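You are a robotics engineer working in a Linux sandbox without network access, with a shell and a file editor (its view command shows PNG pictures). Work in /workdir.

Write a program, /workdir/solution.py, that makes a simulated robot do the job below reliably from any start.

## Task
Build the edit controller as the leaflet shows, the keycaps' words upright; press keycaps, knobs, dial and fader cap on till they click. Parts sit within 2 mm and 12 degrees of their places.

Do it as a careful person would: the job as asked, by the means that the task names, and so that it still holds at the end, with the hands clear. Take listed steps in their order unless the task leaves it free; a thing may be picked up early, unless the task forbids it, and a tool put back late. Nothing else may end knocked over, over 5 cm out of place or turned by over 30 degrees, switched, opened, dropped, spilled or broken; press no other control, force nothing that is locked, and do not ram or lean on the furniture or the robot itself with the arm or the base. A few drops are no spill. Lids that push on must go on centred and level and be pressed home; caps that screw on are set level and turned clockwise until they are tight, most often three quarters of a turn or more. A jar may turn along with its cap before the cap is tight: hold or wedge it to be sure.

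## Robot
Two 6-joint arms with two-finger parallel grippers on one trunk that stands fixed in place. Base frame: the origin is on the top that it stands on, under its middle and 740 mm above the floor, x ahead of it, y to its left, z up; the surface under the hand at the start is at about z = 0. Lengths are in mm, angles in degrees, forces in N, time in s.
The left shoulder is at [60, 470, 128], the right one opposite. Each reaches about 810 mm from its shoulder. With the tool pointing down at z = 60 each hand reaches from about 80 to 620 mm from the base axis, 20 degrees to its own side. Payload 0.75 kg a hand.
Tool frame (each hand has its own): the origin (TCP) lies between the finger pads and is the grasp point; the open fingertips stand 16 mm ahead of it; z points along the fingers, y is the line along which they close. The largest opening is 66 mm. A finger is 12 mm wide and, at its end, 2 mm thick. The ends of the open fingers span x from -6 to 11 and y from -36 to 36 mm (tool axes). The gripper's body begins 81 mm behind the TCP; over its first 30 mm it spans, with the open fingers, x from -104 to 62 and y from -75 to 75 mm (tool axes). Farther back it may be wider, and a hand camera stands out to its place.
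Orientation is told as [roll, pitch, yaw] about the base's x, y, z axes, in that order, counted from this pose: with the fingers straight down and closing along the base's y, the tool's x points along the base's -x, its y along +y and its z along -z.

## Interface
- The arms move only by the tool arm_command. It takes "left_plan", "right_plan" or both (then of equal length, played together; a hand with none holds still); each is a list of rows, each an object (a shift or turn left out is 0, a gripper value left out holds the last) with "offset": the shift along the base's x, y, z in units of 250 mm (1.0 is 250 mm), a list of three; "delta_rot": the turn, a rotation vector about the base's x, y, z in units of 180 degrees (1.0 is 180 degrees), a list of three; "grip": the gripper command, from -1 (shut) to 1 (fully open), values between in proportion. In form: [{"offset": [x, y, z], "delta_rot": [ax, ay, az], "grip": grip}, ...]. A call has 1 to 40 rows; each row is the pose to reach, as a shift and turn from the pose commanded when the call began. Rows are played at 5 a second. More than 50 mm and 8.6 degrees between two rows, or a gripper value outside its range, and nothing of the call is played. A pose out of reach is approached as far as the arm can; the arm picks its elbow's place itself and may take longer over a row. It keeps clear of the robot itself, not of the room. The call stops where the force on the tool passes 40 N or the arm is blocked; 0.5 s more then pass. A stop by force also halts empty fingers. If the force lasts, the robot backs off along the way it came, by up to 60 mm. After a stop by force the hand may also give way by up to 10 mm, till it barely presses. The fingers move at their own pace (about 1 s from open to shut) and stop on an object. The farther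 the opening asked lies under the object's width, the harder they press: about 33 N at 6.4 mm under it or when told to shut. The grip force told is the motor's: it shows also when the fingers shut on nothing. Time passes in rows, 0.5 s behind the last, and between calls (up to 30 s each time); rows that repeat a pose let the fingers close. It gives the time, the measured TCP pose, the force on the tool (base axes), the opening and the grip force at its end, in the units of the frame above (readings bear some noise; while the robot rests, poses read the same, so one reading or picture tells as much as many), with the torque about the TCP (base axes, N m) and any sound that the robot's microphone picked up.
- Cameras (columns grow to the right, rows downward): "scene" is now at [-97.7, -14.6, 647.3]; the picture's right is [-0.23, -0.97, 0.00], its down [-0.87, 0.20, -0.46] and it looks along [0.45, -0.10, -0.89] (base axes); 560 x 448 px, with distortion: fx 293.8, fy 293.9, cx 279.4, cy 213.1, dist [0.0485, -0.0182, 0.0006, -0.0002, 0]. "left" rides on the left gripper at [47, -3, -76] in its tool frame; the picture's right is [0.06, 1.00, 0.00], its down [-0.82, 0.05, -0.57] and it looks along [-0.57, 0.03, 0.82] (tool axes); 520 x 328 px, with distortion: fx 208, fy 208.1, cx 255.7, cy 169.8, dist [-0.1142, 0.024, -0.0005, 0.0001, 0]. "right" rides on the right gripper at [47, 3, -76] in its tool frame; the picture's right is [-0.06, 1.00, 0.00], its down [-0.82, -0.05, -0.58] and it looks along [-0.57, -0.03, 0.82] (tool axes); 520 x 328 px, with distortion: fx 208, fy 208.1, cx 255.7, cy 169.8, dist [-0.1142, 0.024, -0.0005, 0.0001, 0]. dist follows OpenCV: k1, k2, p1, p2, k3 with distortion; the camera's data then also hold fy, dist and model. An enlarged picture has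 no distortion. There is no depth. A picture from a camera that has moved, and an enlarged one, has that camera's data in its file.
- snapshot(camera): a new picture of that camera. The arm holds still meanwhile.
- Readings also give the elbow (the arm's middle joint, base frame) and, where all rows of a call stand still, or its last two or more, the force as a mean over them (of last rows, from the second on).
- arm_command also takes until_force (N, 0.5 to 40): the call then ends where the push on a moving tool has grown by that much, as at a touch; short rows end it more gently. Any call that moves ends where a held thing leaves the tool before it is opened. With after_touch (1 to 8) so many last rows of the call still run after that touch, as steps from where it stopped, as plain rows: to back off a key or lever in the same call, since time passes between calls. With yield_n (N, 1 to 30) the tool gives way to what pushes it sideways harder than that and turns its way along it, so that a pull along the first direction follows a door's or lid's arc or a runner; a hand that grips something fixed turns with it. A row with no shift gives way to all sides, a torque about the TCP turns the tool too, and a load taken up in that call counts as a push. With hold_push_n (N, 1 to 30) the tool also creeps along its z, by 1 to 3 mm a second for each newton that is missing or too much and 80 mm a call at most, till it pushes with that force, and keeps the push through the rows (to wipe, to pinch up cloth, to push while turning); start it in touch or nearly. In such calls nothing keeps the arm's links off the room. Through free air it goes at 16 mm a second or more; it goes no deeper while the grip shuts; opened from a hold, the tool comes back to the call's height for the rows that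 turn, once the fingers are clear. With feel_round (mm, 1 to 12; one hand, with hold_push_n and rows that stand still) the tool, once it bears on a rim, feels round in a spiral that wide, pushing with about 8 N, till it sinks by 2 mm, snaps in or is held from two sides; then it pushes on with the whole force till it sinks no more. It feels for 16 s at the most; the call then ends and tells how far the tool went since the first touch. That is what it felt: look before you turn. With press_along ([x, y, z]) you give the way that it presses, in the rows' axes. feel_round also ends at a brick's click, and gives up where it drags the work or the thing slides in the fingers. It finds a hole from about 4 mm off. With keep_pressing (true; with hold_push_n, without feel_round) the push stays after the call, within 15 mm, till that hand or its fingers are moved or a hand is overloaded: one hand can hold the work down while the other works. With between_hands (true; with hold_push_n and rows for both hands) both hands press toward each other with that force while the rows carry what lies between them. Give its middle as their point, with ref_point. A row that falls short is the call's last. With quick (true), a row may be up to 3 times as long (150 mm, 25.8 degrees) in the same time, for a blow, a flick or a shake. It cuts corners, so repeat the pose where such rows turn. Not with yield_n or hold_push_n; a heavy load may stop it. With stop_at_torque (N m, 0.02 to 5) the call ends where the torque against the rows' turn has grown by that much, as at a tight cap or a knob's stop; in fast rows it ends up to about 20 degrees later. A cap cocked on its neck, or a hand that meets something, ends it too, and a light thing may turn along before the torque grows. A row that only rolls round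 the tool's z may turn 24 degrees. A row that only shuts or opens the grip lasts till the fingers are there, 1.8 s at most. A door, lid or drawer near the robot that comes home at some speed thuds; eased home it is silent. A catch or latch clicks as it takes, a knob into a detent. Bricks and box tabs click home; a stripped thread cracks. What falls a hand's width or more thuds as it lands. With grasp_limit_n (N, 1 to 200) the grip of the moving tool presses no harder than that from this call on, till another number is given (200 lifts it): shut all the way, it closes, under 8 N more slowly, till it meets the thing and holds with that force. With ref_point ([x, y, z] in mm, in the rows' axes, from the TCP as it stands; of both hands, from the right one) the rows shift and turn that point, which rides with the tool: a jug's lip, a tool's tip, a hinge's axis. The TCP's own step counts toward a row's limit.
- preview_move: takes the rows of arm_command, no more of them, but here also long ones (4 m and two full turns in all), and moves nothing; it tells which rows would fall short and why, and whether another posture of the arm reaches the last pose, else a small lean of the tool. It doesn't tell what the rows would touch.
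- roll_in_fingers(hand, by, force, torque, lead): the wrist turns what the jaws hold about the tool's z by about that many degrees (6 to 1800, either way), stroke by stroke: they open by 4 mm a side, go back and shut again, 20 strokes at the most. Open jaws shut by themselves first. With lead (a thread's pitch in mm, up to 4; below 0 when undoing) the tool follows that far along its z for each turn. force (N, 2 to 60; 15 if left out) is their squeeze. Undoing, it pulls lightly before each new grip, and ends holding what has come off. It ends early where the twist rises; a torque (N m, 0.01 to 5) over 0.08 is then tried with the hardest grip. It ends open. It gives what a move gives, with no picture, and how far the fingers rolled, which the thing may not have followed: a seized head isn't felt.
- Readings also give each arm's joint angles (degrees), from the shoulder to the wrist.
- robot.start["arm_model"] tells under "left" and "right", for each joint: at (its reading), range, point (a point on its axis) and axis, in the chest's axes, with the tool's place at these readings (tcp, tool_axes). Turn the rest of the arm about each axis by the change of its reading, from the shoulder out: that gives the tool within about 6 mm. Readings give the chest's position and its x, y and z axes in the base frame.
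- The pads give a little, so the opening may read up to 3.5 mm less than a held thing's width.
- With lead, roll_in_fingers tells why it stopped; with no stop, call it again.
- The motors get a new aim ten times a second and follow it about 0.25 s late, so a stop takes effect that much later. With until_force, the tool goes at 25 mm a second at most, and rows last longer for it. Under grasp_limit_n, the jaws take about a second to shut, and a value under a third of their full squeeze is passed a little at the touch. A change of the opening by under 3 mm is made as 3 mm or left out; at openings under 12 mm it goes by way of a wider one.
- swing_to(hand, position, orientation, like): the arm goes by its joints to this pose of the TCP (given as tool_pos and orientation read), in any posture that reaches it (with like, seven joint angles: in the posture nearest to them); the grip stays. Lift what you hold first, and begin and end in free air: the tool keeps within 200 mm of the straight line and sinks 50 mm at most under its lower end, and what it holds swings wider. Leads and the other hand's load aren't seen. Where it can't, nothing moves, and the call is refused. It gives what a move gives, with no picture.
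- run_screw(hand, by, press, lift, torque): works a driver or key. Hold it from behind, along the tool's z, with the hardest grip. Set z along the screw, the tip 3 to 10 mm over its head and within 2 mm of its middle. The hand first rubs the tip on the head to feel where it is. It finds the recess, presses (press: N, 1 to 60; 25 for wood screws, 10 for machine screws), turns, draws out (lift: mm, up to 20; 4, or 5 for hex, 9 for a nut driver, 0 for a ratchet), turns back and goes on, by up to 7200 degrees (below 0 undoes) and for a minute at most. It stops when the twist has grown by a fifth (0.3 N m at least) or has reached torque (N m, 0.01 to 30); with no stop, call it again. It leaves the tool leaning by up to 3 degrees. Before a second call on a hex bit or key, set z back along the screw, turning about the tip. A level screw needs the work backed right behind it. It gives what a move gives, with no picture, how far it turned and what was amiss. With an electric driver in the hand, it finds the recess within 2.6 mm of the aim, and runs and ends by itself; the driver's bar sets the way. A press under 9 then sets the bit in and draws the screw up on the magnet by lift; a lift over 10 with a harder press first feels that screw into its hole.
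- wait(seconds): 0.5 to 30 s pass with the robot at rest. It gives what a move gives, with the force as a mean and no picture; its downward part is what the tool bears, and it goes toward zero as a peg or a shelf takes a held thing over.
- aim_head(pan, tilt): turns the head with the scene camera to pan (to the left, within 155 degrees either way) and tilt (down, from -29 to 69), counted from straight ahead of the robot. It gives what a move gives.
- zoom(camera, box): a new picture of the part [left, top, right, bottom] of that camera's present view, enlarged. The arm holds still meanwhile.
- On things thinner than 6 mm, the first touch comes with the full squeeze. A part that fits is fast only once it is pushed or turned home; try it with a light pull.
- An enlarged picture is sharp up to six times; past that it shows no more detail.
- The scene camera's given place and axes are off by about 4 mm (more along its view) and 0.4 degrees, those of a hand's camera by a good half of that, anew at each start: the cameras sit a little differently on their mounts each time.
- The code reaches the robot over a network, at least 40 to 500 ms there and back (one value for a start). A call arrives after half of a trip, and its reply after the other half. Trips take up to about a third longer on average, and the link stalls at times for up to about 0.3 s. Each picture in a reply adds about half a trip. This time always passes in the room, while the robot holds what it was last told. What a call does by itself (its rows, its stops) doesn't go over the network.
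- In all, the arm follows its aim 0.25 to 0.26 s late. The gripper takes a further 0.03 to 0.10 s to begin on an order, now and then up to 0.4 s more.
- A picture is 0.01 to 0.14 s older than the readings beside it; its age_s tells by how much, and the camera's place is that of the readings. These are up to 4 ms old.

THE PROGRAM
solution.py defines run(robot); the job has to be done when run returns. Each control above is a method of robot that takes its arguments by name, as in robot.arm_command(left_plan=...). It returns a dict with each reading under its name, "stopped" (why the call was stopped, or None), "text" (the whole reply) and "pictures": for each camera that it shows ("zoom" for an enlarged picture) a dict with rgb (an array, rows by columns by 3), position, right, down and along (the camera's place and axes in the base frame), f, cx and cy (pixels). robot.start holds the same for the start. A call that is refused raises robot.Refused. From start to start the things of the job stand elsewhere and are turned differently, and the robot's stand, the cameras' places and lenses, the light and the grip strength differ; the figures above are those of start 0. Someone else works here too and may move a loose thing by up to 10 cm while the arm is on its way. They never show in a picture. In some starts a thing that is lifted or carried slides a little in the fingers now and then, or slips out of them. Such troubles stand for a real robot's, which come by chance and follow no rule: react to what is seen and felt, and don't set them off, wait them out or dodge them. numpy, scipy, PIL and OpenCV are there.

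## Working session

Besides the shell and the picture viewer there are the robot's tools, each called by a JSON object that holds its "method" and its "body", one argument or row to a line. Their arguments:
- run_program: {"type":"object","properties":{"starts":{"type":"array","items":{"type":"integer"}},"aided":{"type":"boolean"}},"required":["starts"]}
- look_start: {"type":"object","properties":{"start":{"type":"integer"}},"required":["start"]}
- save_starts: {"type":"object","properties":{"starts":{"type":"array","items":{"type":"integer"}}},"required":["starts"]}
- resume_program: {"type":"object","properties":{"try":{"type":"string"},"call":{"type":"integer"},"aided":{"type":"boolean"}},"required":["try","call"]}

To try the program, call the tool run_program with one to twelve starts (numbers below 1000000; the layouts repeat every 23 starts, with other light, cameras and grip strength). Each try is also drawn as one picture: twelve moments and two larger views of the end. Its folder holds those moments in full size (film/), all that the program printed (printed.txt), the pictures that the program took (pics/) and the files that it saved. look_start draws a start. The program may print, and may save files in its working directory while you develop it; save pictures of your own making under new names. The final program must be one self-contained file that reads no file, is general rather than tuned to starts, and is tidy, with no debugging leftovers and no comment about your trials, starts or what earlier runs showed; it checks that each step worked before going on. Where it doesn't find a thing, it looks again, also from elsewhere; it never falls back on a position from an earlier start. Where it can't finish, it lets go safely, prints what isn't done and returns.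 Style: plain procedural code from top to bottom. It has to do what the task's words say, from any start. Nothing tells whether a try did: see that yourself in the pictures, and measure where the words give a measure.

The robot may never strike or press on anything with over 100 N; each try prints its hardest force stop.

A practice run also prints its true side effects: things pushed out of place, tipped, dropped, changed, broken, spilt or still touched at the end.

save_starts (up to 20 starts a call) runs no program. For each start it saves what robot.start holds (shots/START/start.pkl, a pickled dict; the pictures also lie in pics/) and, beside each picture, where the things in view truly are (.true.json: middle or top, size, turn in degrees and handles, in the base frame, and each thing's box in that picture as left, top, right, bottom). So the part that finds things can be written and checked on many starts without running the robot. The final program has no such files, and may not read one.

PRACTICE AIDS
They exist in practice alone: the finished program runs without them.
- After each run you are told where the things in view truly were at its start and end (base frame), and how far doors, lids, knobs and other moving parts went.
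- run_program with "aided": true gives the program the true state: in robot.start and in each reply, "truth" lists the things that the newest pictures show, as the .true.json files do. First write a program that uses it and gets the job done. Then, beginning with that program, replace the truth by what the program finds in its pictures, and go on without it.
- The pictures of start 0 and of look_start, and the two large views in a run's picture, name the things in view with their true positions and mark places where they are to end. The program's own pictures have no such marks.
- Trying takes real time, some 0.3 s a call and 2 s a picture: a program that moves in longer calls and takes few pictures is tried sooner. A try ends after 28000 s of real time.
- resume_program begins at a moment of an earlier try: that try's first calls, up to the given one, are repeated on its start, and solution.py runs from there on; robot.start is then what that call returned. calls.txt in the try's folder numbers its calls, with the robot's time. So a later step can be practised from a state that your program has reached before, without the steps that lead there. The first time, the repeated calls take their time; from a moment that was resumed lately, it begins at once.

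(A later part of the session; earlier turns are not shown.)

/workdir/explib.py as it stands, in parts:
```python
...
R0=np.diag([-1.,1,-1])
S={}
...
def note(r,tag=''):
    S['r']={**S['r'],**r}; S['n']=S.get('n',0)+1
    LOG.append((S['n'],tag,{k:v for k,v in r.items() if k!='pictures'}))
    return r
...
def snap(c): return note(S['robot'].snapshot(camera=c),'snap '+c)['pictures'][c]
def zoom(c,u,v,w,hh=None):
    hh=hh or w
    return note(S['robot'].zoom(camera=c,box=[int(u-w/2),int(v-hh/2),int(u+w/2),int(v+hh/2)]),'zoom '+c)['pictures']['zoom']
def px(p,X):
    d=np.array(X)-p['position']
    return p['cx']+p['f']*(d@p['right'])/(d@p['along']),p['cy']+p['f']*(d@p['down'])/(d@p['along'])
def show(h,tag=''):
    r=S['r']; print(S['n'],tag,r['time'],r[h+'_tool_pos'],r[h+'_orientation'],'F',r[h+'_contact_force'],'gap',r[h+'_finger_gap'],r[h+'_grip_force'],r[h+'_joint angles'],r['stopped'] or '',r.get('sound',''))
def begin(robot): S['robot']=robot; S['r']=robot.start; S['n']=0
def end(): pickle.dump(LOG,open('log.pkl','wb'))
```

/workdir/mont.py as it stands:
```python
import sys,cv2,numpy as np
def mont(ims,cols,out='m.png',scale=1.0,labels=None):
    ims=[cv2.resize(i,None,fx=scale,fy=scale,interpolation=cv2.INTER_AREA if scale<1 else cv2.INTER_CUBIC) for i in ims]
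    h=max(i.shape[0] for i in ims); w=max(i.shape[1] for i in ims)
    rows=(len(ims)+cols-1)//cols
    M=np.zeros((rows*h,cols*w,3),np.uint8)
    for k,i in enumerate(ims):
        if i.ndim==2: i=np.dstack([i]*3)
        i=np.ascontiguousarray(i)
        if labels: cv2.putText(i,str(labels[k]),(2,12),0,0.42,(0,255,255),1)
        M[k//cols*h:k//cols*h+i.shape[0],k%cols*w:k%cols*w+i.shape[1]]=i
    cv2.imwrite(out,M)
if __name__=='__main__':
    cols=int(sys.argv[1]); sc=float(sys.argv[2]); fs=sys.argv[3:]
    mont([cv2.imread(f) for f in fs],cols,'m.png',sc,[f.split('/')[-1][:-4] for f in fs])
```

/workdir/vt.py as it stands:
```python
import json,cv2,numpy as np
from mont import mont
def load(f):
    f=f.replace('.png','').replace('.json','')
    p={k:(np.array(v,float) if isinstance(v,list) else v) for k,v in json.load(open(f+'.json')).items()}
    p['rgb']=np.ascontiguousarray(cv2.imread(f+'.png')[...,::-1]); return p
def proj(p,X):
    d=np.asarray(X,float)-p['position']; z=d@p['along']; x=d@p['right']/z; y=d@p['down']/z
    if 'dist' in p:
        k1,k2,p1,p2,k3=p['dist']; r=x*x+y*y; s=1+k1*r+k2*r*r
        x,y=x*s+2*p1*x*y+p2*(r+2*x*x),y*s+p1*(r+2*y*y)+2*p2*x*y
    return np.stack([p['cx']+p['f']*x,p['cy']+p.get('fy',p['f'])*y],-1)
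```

View /workdir/m1.png

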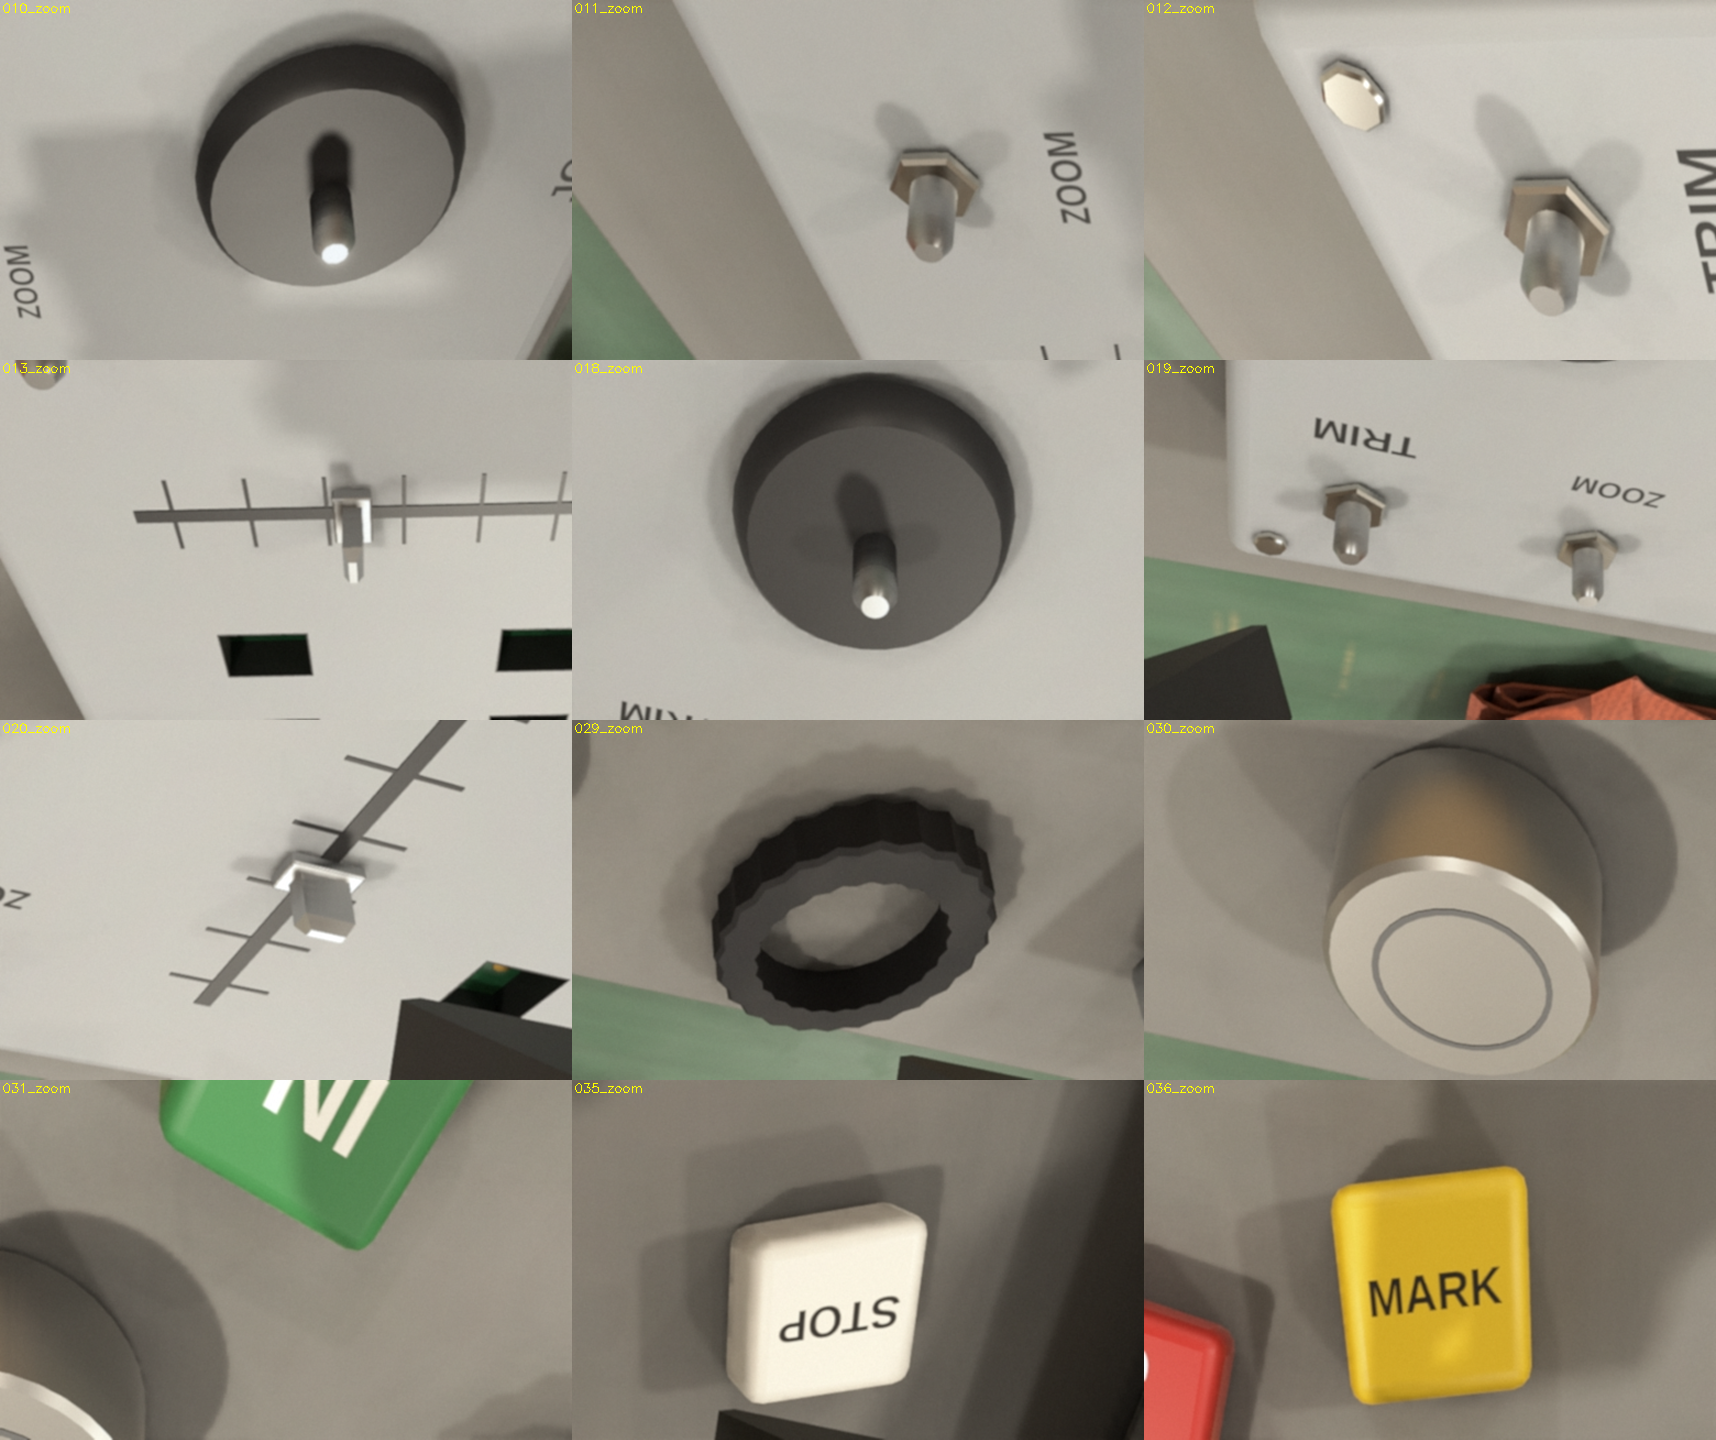

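View /workdir/m.png

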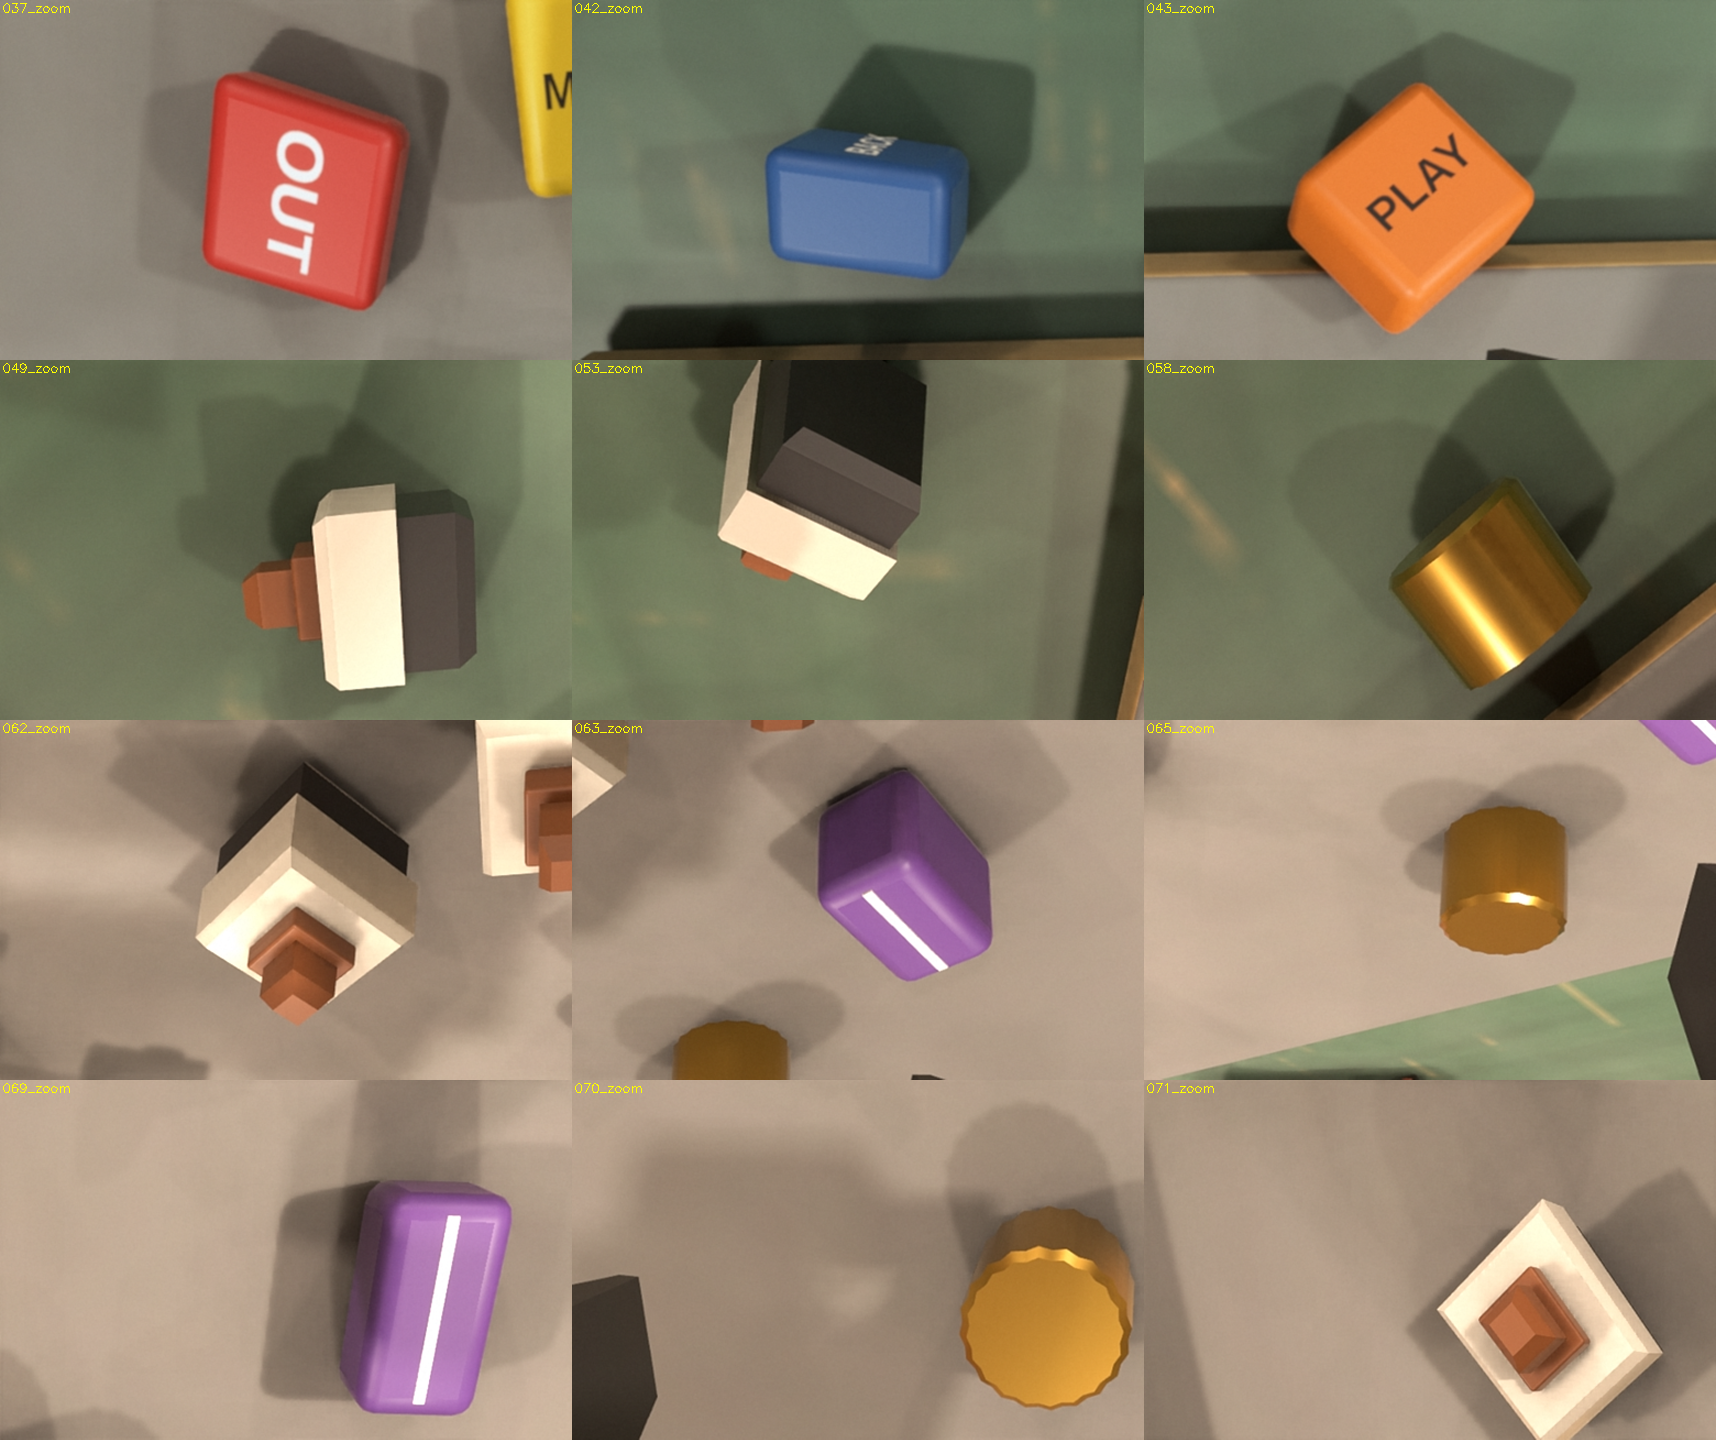

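```bash
cd /workdir
cat > kin.py <<'E'
import numpy as np
from scipy.spatial.transform import Rotation as Rot
SHOULDER={'left':np.array([60.,470,128.1]),'right':np.array([60.,-470,128.1])}
def rx(a): c,s=np.cos(np.radians(a)),np.sin(np.radians(a)); return np.array([[1,0,0],[0,c,-s],[0,s,c]])
def ry(a): c,s=np.cos(np.radians(a)),np.sin(np.radians(a)); return np.array([[c,0,s],[0,1,0],[-s,0,c]])
def rz(a): c,s=np.cos(np.radians(a)),np.sin(np.radians(a)); return np.array([[c,-s,0],[s,c,0],[0,0,1]])
def frame(R,p):
    T=np.eye(4); T[:3,:3]=R; T[:3,3]=p; return T
def chain(h,q):
    A=rz(q[0]); B=A@ry(q[1]); el=SHOULDER[h]+B@[59.55,0,300]; C=B@ry(q[2]-90); wr=el+300*C[:,0]; D=C@rx(q[3])@ry(q[4]); E=D@rx(q[5])@ry(90)
    return frame(E,wr+199.7*E[:,2]),np.array([SHOULDER[h],SHOULDER[h],el,wr,wr,wr]),np.array([A[:,2],A[:,1],A[:,1],C[:,0],D[:,1],D[:,0]])
def fk(h,q): return chain(h,q)[0]
def ik(h,T):
    w=T[:3,3]-199.7*T[:3,2]-SHOULDER[h]; a=np.degrees(np.arctan2(w[1],w[0])); d=np.linalg.norm(w); L=np.hypot(59.55,300); b=np.degrees(np.arctan2(59.55,300))
    if d>604 or d<80: return None
    s=np.degrees(np.arctan2(np.hypot(w[0],w[1]),w[2])-np.arccos((L*L+d*d-9e4)/(2*L*d)))-b
    e=180+b-np.degrees(np.arccos((L*L+9e4-d*d)/(600*L)))
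    M=(rz(a)@ry(s+e-90)).T@T[:3,:3]@ry(-90)
    return np.array([a,s,e,*np.degrees([np.arctan2(M[1,0],-M[2,0]),np.arccos(np.clip(M[0,0],-1,1)),np.arctan2(M[0,1],M[0,2])])])
def readpose(r,h):
    o=r[h+'_orientation']; return frame(rz(o[2])@ry(o[1])@rx(o[0])@np.diag([-1.,1,-1]),r[h+'_tool_pos'])
def readq(r,h):
    q=np.array(r[h+'_joint angles'])[[0,1,3,4,5,6]]; return q*[-1,1,1,-1,1,-1] if h=='left' else q
E
python3 - <<'E'
from kin import *
import pickle
np.set_printoptions(precision=2,suppress=True,linewidth=150)
E=[]
for s in range(23):
    d=pickle.load(open(f'shots/{s}/start.pkl','rb'))
    for h in('left','right'): E.append(ik(h,readpose(d,h))-readq(d,h))
    if s<6: print(d['arm_model']['left']['point'][1],d['chest position'],[(d['pictures'][c]['f'],d['pictures'][c]['rgb'].shape[:2]) for c in ('scene','left','right')],(np.linalg.inv(readpose(d,'left'))@[*d['pictures']['left']['position'],1]),readpose(d,'left')[:3,:3].T@d['pictures']['left']['along'])
for n,t,r in pickle.load(open('runs/006_start0/log.pkl','rb')):
    if 'left_tool_pos' in r:
        for h in('left','right'): E.append(ik(h,readpose(r,h))-readq(r,h))
print(np.mean(E,0),np.std(E,0),np.abs(E).max(0))
E
cat kin.py explib.py - > solution.py <<'E'
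CMD={}
def swing(h,q):
    T=fk(h,q)
    note(S['robot'].swing_to(hand=h,position=T[:3,3].tolist(),orientation=Rot.from_matrix(T[:3,:3]@R0).as_euler('xyz',degrees=True).tolist()),('q',h,np.array(q)))
    CMD[h]=np.array(q,float)
def play(h,qs,grip=None,**kw):
    for i in range(0,len(qs),18):
        T0=fk(h,CMD[h]); rows=[]
        for q in qs[i:i+18]:
            T=fk(h,q); rows.append({'offset':((T[:3,3]-T0[:3,3])/250).tolist(),'delta_rot':(Rot.from_matrix(T[:3,:3]@T0[:3,:3].T).as_rotvec()/np.pi).tolist()})
            if grip is not None: rows[-1]['grip']=grip
        r=note(S['robot'].arm_command(**{h+'_plan':rows},**kw),('q',h,np.array(q))); CMD[h]=np.array(q)
        if r['stopped']: print('STOP',r['stopped'])
    return r
def jmove(h,q,**kw):
    q0=CMD[h]
    for n in range(1,200):
        qs=[q0+(q-q0)*k/n for k in range(n+1)]; Ts=[fk(h,x) for x in qs]
        if all(np.linalg.norm(a[:3,3]-b[:3,3])<35 and Rot.from_matrix(a[:3,:3]@b[:3,:3].T).magnitude()<np.radians(8.3) for a,b in zip(Ts,Ts[1:])): break
    return play(h,qs[1:],**kw)
PARK={'left':np.array([0,-25,110,0,95,0.]),'right':np.array([0,-25,110,0,95,0.])}
#RUN
def run(robot):
    begin(robot); t0=time.time()
    case=[t for t in robot.start['truth'] if t['name']=='controller case'][0]
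    rng=np.random.default_rng(int(abs(robot.start['left_tool_pos'][0])*10))
    for h in PARK: swing(h,PARK[h]+[(5 if h=='left' else -12),0,0,0,0,0]); show(h)
    note(robot.aim_head(pan=-5,tilt=62))
    p=snap('scene')
    u0,v0=px(p,[235,-35,15]); k=p['f']/293.8
    for j in (-.5,.5):
        for i in (-1.5,-.5,.5,1.5): zoom('scene',u0+i*92*k,v0+j*72*k,96*k,76.8*k)
    for h in PARK:
        n=0
        for tries in range(5000):
            P=np.array([rng.uniform(170,340),rng.uniform(-330,260),rng.uniform(115,170)])
            R=rz(rng.uniform(-180,180))@ry(rng.choice([0,0,rng.uniform(-35,35)]))@R0
            q=ik(h,frame(R,P))
            if q is None or not(40<q[2]<150 and 25<q[4]<120 and abs(q[5])<165 and q[1]<65) or abs(q[5]-CMD[h][5])>130: continue
            d=np.array(case['centre'])-P-R@[47,0,-76]; d=R.T@d/np.linalg.norm(d)
            if not(-.35<d[0]<.0 and abs(d[1])<.6): continue
            jmove(h,q); note(robot.wait(seconds=.5),'wait'); snap(h); n+=1
            if n==12: break
        jmove(h,PARK[h])
    print(t0,time.time()-t0)
    end()
E
sed '/^#RUN/,$d' solution.py > explib2.py
```

```text
[60.0, 470.0, 0.0] [0.0, -0.1, 128.1] [(293.8, (448, 560)), (208.0, (328, 520)), (208.0, (328, 520))] [ 47.4   -2.43 -75.08   1.  ] [-0.57  0.03  0.82]
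[60.0, 470.0, 0.0] [0.1, 0.0, 128.2] [(281.6, (448, 560)), (208.0, (328, 520)), (208.0, (328, 520))] [ 47.33  -2.85 -75.32   1.  ] [-0.57  0.03  0.82]
[60.0, 470.0, 0.0] [0.1, -0.0, 128.0] [(255.6, (448, 560)), (208.0, (328, 520)), (208.0, (328, 520))] [ 46.82  -3.47 -75.33   1.  ] [-0.57  0.03  0.82]
[60.0, 470.0, 0.0] [-0.1, -0.3, 128.0] [(268.3, (448, 560)), (208.0, (328, 520)), (208.0, (328, 520))] [ 47.98  -3.39 -74.8    1.  ] [-0.57  0.03  0.82]
[60.0, 470.0, 0.0] [0.0, -0.1, 128.0] [(250.9, (448, 560)), (208.0, (328, 520)), (208.0, (328, 520))] [ 46.37  -3.05 -75.05   1.  ] [-0.58  0.03  0.82]
[60.0, 470.0, 0.0] [-0.0, -0.0, 127.9] [(239.3, (448, 560)), (208.0, (328, 520)), (208.0, (328, 520))] [ 47.35  -3.36 -74.99   1.  ] [-0.57  0.03  0.82]
Traceback (most recent call last):
  File "<stdin>", line 7, in <module>
TypeError: unsupported operand type(s) for -: 'NoneType' and 'float'
```

{"method": "run_program", "body": {
  "starts": [0,3,10,14],
  "aided": true
}}

```text
start 0: the program ran to its end; ended at 106 s after 90 calls; force stops 0; side effects: none; picture: runs/007_start0/film.png
truly, at the start (base frame, mm): controller case middle [275.0, -50.0, 37.0], turned -90.0 degrees; key switch middle [150.0, 149.0, 9.0], turned 146.0 degrees; key switch middle [251.0, 252.0, 28.0], turned -30.0 degrees; key switch middle [198.0, 230.0, 28.0], turned 87.0 degrees; key switch middle [278.0, 152.0, 28.0], turned 41.0 degrees; key switch middle [250.0, 218.0, 28.0], turned -79.0 degrees; key switch middle [239.0, 149.0, 28.0], turned -160.0 degrees; shuttle ring middle [350.0, -250.0, 21.0], turned -90.0 degrees; keycap middle [291.0, -316.0, 22.0], turned -100.0 degrees; keycap middle [235.0, -299.0, 22.0], turned 94.0 degrees; keycap middle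 [247.0, -341.0, 22.0], turned -18.0 degrees; keycap middle [168.0, -359.0, 12.0], turned -14.0 degrees; keycap middle [273.0, -235.0, 22.0], turned -82.0 degrees; keycap middle [182.0, -284.0, 17.0], turned 122.0 degrees; jog dial middle [342.0, -340.0, 25.0], turned -90.0 degrees; encoder knob middle [170.0, -26.0, 11.0], turned -92.0 degrees
truly, at the end (base frame, mm): controller case middle [275.0, -50.0, 37.0], turned -90.0 degrees; key switch middle [150.0, 149.0, 9.0], turned 146.0 degrees; key switch middle [251.0, 252.0, 28.0], turned -30.0 degrees; key switch middle [198.0, 230.0, 28.0], turned 87.0 degrees; key switch middle [278.0, 152.0, 28.0], turned 41.0 degrees; key switch middle [250.0, 218.0, 28.0], turned -79.0 degrees; key switch middle [239.0, 149.0, 28.0], turned -160.0 degrees; shuttle ring middle [350.0, -250.0, 21.0], turned -90.0 degrees; keycap middle [291.0, -316.0, 22.0], turned -100.0 degrees; keycap middle [235.0, -299.0, 22.0], turned 94.0 degrees; keycap middle [247.0, -341.0, 22.0], turned -18.0 degrees; keycap middle [168.0, -359.0, 12.0], turned -14.0 degrees; keycap middle [273.0, -235.0, 22.0], turned -82.0 degrees; keycap middle [182.0, -284.0, 17.0], turned 122.0 degrees; jog dial middle [342.0, -340.0, 25.0], turned -90.0 degrees; encoder knob middle [170.0, -26.0, 11.0], turned -92.0 degrees
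1  1.9 [286.7, 489.0, 248.3] [0.1, 1.0, 5.1] F [2.9, -0.3, 1.4] gap 66.1 0.1 [-4.7, -24.1, 0.0, 109.9, -0.1, 95.2, 0.3]  
2  3.7 [282.8, -515.8, 248.8] [0.0, 0.9, -11.9] F [3.3, -0.7, 2.1] gap 66.1 0.2 [-11.6, -24.1, 0.0, 109.9, 0.0, 95.2, 0.2]  
1798478114.9408967 74.93567657470703

start 3: the program ran to its end; ended at 110 s after 88 calls; force stops 0; side effects: none; picture: runs/007_start3/film.png
truly, at the start (base frame, mm): controller case middle [232.0, -69.0, 37.0], turned 97.0 degrees; key switch middle [265.0, 240.0, 28.0], turned 152.0 degrees; key switch middle [290.0, 109.0, 28.0], turned 0.0 degrees; key switch middle [148.0, 126.0, 9.0], turned 78.0 degrees; key switch middle [344.0, 212.0, 28.0], turned 80.0 degrees; key switch middle [191.0, 208.0, 28.0], turned -73.0 degrees; key switch middle [264.0, 148.0, 28.0], turned 140.0 degrees; shuttle ring middle [350.0, -250.0, 21.0], turned -90.0 degrees; keycap middle [273.0, -295.0, 22.0], turned -99.0 degrees; keycap middle [170.0, -270.0, 12.0], turned -152.0 degrees; keycap middle [259.0, -359.0, 22.0], turned 106.0 degrees; keycap middle [215.0, -355.0, 22.0], turned -104.0 degrees; keycap middle [273.0, -235.0, 22.0], turned -82.0 degrees; keycap middle [198.0, -308.0, 22.0], turned -159.0 degrees; jog dial middle [342.0, -340.0, 25.0], turned -90.0 degrees; encoder knob middle [329.0, 114.0, 24.0], turned 178.0 degrees
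truly, at the end (base frame, mm): controller case middle [232.0, -69.0, 37.0], turned 97.0 degrees; key switch middle [265.0, 240.0, 28.0], turned 152.0 degrees; key switch middle [290.0, 109.0, 28.0], turned 0.0 degrees; key switch middle [148.0, 126.0, 9.0], turned 78.0 degrees; key switch middle [344.0, 212.0, 28.0], turned 80.0 degrees; key switch middle [191.0, 208.0, 28.0], turned -73.0 degrees; key switch middle [264.0, 148.0, 28.0], turned 140.0 degrees; shuttle ring middle [350.0, -250.0, 21.0], turned -90.0 degrees; keycap middle [273.0, -295.0, 22.0], turned -99.0 degrees; keycap middle [170.0, -270.0, 12.0], turned -152.0 degrees; keycap middle [259.0, -359.0, 22.0], turned 106.0 degrees; keycap middle [215.0, -355.0, 22.0], turned -104.0 degrees; keycap middle [273.0, -235.0, 22.0], turned -82.0 degrees; keycap middle [198.0, -308.0, 22.0], turned -159.0 degrees; jog dial middle [342.0, -340.0, 25.0], turned -90.0 degrees; encoder knob middle [329.0, 114.0, 24.0], turned 178.0 degrees
1  2.3 [286.6, 488.8, 248.8] [0.0, 0.7, 4.9] F [4.1, -0.7, 1.6] gap 65.9 0.0 [-4.7, -24.3, 0.0, 110.0, 0.0, 95.1, 0.1]  
2  4.4 [282.7, -516.1, 248.4] [0.0, 1.1, -12.2] F [3.0, 0.3, 2.3] gap 65.9 0.0 [-11.7, -24.1, 0.0, 109.9, 0.0, 95.3, 0.4]  
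1798478114.6165338 75.13810706138611

start 10: the program ran to its end; ended at 101 s after 89 calls; force stops 0; side effects: none; picture: runs/007_start10/film.png
truly, at the start (base frame, mm): controller case middle [275.0, -50.0, 37.0], turned -90.0 degrees; key switch middle [241.0, 180.0, 28.0], turned 42.0 degrees; key switch middle [153.0, 60.0, 9.0], turned 126.0 degrees; key switch middle [215.0, 255.0, 28.0], turned -86.0 degrees; key switch middle [148.0, 202.0, 9.0], turned -93.0 degrees; key switch middle [281.0, 206.0, 28.0], turned -52.0 degrees; key switch middle [273.0, 255.0, 28.0], turned -80.0 degrees; shuttle ring middle [342.0, -243.0, 21.0], turned 28.0 degrees; keycap middle [273.0, -295.0, 22.0], turned -99.0 degrees; keycap middle [169.0, -221.0, 7.0], turned -85.0 degrees; keycap middle [273.0, -355.0, 22.0], turned -85.0 degrees; keycap middle [213.0, -343.0, 22.0], turned 22.0 degrees; keycap middle [273.0, -235.0, 22.0], turned -82.0 degrees; keycap middle [159.0, -261.0, 7.0], turned -9.0 degrees; jog dial middle [342.0, -340.0, 25.0], turned -90.0 degrees; encoder knob middle [335.0, 135.0, 24.0], turned -90.0 degrees
truly, at the end (base frame, mm): controller case middle [275.0, -50.0, 37.0], turned -90.0 degrees; key switch middle [241.0, 180.0, 28.0], turned 42.0 degrees; key switch middle [153.0, 60.0, 9.0], turned 126.0 degrees; key switch middle [215.0, 255.0, 28.0], turned -86.0 degrees; key switch middle [148.0, 202.0, 9.0], turned -93.0 degrees; key switch middle [281.0, 206.0, 28.0], turned -52.0 degrees; key switch middle [273.0, 255.0, 28.0], turned -80.0 degrees; shuttle ring middle [342.0, -243.0, 21.0], turned 28.0 degrees; keycap middle [273.0, -295.0, 22.0], turned -99.0 degrees; keycap middle [169.0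, -221.0, 7.0], turned -85.0 degrees; keycap middle [273.0, -355.0, 22.0], turned -85.0 degrees; keycap middle [213.0, -343.0, 22.0], turned 22.0 degrees; keycap middle [273.0, -235.0, 22.0], turned -82.0 degrees; keycap middle [159.0, -261.0, 7.0], turned -9.0 degrees; jog dial middle [342.0, -340.0, 25.0], turned -90.0 degrees; encoder knob middle [335.0, 135.0, 24.0], turned -90.0 degrees
1  2.2 [286.5, 488.2, 248.5] [0.0, 1.0, 5.0] F [2.6, 0.1, 2.8] gap 66.1 0.0 [-4.6, -24.2, 0.0, 109.9, 0.0, 95.2, 0.3]  
2  4.0 [282.7, -515.8, 248.8] [-0.1, 0.7, -11.9] F [3.0, -0.1, 1.9] gap 66.1 0.0 [-11.6, -24.3, 0.0, 110.0, 0.0, 95.0, 0.3]  
1798478114.8322046 70.14818000793457

start 14: the program ran to its end; ended at 137 s after 89 calls; force stops 0; side effects: none; picture: runs/007_start14/film.png
truly, at the start (base frame, mm): controller case middle [179.0, -58.0, 32.0], turned -93.0 degrees; key switch middle [150.0, 133.0, 9.0], turned 93.0 degrees; key switch middle [218.0, 176.0, 28.0], turned -29.0 degrees; key switch middle [245.0, 257.0, 28.0], turned -77.0 degrees; key switch middle [342.0, -111.0, 28.0], turned -75.0 degrees; key switch middle [262.0, 200.0, 28.0], turned 138.0 degrees; key switch middle [302.0, 245.0, 28.0], turned -153.0 degrees; shuttle ring middle [350.0, -250.0, 21.0], turned -90.0 degrees; keycap middle [332.0, -162.0, 22.0], turned -164.0 degrees; keycap middle [306.0, -47.0, 22.0], turned 104.0 degrees; keycap middle [217.0, -241.0, 22.0], turned 94.0 degrees; keycap middle [280.0, -300.0, 22.0], turned -136.0 degrees; keycap middle [273.0, -235.0, 22.0], turned -82.0 degrees; keycap middle [192.0, -327.0, 22.0], turned -13.0 degrees; jog dial middle [342.0, -340.0, 25.0], turned -90.0 degrees; encoder knob middle [318.0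, 112.0, 24.0], turned 139.0 degrees
truly, at the end (base frame, mm): controller case middle [179.0, -58.0, 32.0], turned -93.0 degrees; key switch middle [150.0, 133.0, 9.0], turned 93.0 degrees; key switch middle [218.0, 176.0, 28.0], turned -29.0 degrees; key switch middle [245.0, 257.0, 28.0], turned -77.0 degrees; key switch middle [342.0, -111.0, 28.0], turned -75.0 degrees; key switch middle [262.0, 200.0, 28.0], turned 138.0 degrees; key switch middle [302.0, 245.0, 28.0], turned -153.0 degrees; shuttle ring middle [350.0, -250.0, 21.0], turned -90.0 degrees; keycap middle [332.0, -162.0, 22.0], turned -164.0 degrees; keycap middle [306.0, -47.0, 22.0], turned 104.0 degrees; keycap middle [217.0, -241.0, 22.0], turned 94.0 degrees; keycap middle [280.0, -300.0, 22.0], turned -136.0 degrees; keycap middle [273.0, -235.0, 22.0], turned -82.0 degrees; keycap middle [192.0, -327.0, 22.0], turned -13.0 degrees; jog dial middle [342.0, -340.0, 25.0], turned -90.0 degrees; encoder knob middle [318.0, 112.0, 24.0], turned 139.0 degrees
1  2.3 [286.5, 488.1, 248.7] [0.1, 0.6, 4.9] F [2.1, -0.2, 2.0] gap 65.9 0.1 [-4.5, -24.4, 0.0, 110.1, -0.1, 95.0, 0.4]  
2  4.2 [282.9, -516.0, 248.9] [0.0, 0.8, -12.0] F [3.4, -0.3, 2.5] gap 65.9 0.1 [-11.7, -24.2, 0.0, 109.8, 0.0, 95.2, 0.3]  
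1798478114.9540758 91.05748581886292
```

```bash
cd /workdir; python3 - <<'E'
from kin import *
import pickle
np.set_printoptions(precision=2,suppress=True,linewidth=170)
for s in range(23):
    d=pickle.load(open(f'shots/{s}/start.pkl','rb'))
    o=[]
    for h in('left','right'):
        q=ik(h,readpose(d,h)); o.append(None if q is None else np.abs(q-readq(d,h)).max().round(2))
    print(s,o[0],o[1],d['arm_model']['left']['point'][1],d['arm_model']['right']['point'][1],d['chest position'],d['chest axes'][0],d['pictures']['scene']['f'])
E
```

```text
0 0.2 0.03 [60.0, 470.0, 0.0] [60.0, -470.0, 0.0] [0.0, -0.1, 128.1] [1.0, 0.0004, 0.0] 293.8
1 0.18 0.1 [60.0, 470.0, 0.0] [60.0, -470.0, 0.0] [0.1, 0.0, 128.2] [1.0, 0.0004, 0.0] 281.6
2 0.28 0.06 [60.0, 470.0, 0.0] [60.0, -470.0, 0.0] [0.1, -0.0, 128.0] [1.0, 0.0004, 0.0] 255.6
3 0.18 0.07 [60.0, 470.0, 0.0] [60.0, -470.0, 0.0] [-0.1, -0.3, 128.0] [1.0, 0.0004, 0.0] 268.3
4 0.1 0.11 [60.0, 470.0, 0.0] [60.0, -470.0, 0.0] [0.0, -0.1, 128.0] [1.0, 0.0, 0.0] 250.9
5 0.18 0.07 [60.0, 470.0, 0.0] [60.0, -470.0, 0.0] [-0.0, -0.0, 127.9] [1.0, 0.0004, 0.0] 239.3
6 0.16 0.08 [60.0, 470.0, 0.0] [60.0, -470.0, 0.0] [0.1, -0.0, 127.8] [1.0, 0.0, 0.0] 238.0
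7 0.09 0.1 [60.0, 470.0, 0.0] [60.0, -470.0, 0.0] [-0.0, -0.2, 128.0] [1.0, 0.0, 0.0] 235.3
8 0.04 0.06 [60.0, 470.0, 0.0] [60.0, -470.0, 0.0] [0.0, -0.1, 127.9] [1.0, 0.0, 0.0] 233.7
9 0.08 0.05 [60.0, 470.0, 0.0] [60.0, -470.0, 0.0] [-0.1, -0.1, 127.9] [1.0, 0.0, 0.0] 257.9
10 0.13 0.14 [60.0, 470.0, 0.0] [60.0, -470.0, 0.0] [-0.1, 0.0, 128.0] [1.0, 0.0, 0.0] 236.5
11 0.12 0.15 [60.0, 470.0, 0.0] [60.0, -470.0, 0.0] [0.0, 0.0, 127.8] [1.0, 0.0004, 0.0] 248.1
12 None 0.08 [60.0, 470.0, 0.0] [60.0, -470.0, 0.0] [-0.1, 0.1, 128.1] [1.0, 0.0004, 0.0] 283.8
13 0.34 0.09 [60.0, 470.0, 0.0] [60.0, -470.0, 0.0] [0.1, 0.1, 127.8] [1.0, 0.0, 0.0] 265.8
14 0.22 0.05 [60.0, 470.0, 0.0] [60.0, -470.0, 0.0] [0.0, -0.0, 128.1] [1.0, 0.0004, 0.0] 247.6
15 0.06 0.05 [60.0, 470.0, 0.0] [60.0, -470.0, 0.0] [-0.0, -0.1, 127.9] [1.0, 0.0004, 0.0] 225.1
16 0.29 0.06 [60.0, 470.0, 0.0] [60.0, -470.0, 0.0] [0.1, -0.1, 127.9] [1.0, 0.0, 0.0] 280.7
17 0.14 0.09 [60.0, 470.0, 0.0] [60.0, -470.0, 0.0] [-0.0, -0.1, 127.8] [1.0, 0.0, 0.0] 280.4
18 0.07 0.11 [60.0, 470.0, 0.0] [60.0, -470.0, 0.0] [0.2, -0.1, 128.1] [1.0, 0.0, 0.0] 225.6
19 0.26 0.1 [60.0, 470.0, 0.0] [60.0, -470.0, 0.0] [0.1, -0.0, 128.1] [1.0, 0.0004, 0.0] 260.1
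20 0.19 0.1 [60.0, 470.0, 0.0] [60.0, -470.0, 0.0] [-0.0, -0.2, 128.2] [1.0, 0.0, 0.0] 290.2
21 0.16 0.07 [60.0, 470.0, 0.0] [60.0, -470.0, 0.0] [-0.0, -0.2, 127.9] [1.0, 0.0, 0.0] 301.8
22 0.16 0.07 [60.0, 470.0, 0.0] [60.0, -470.0, 0.0] [-0.1, -0.2, 128.0] [1.0, 0.0004, 0.0] 234.9
```

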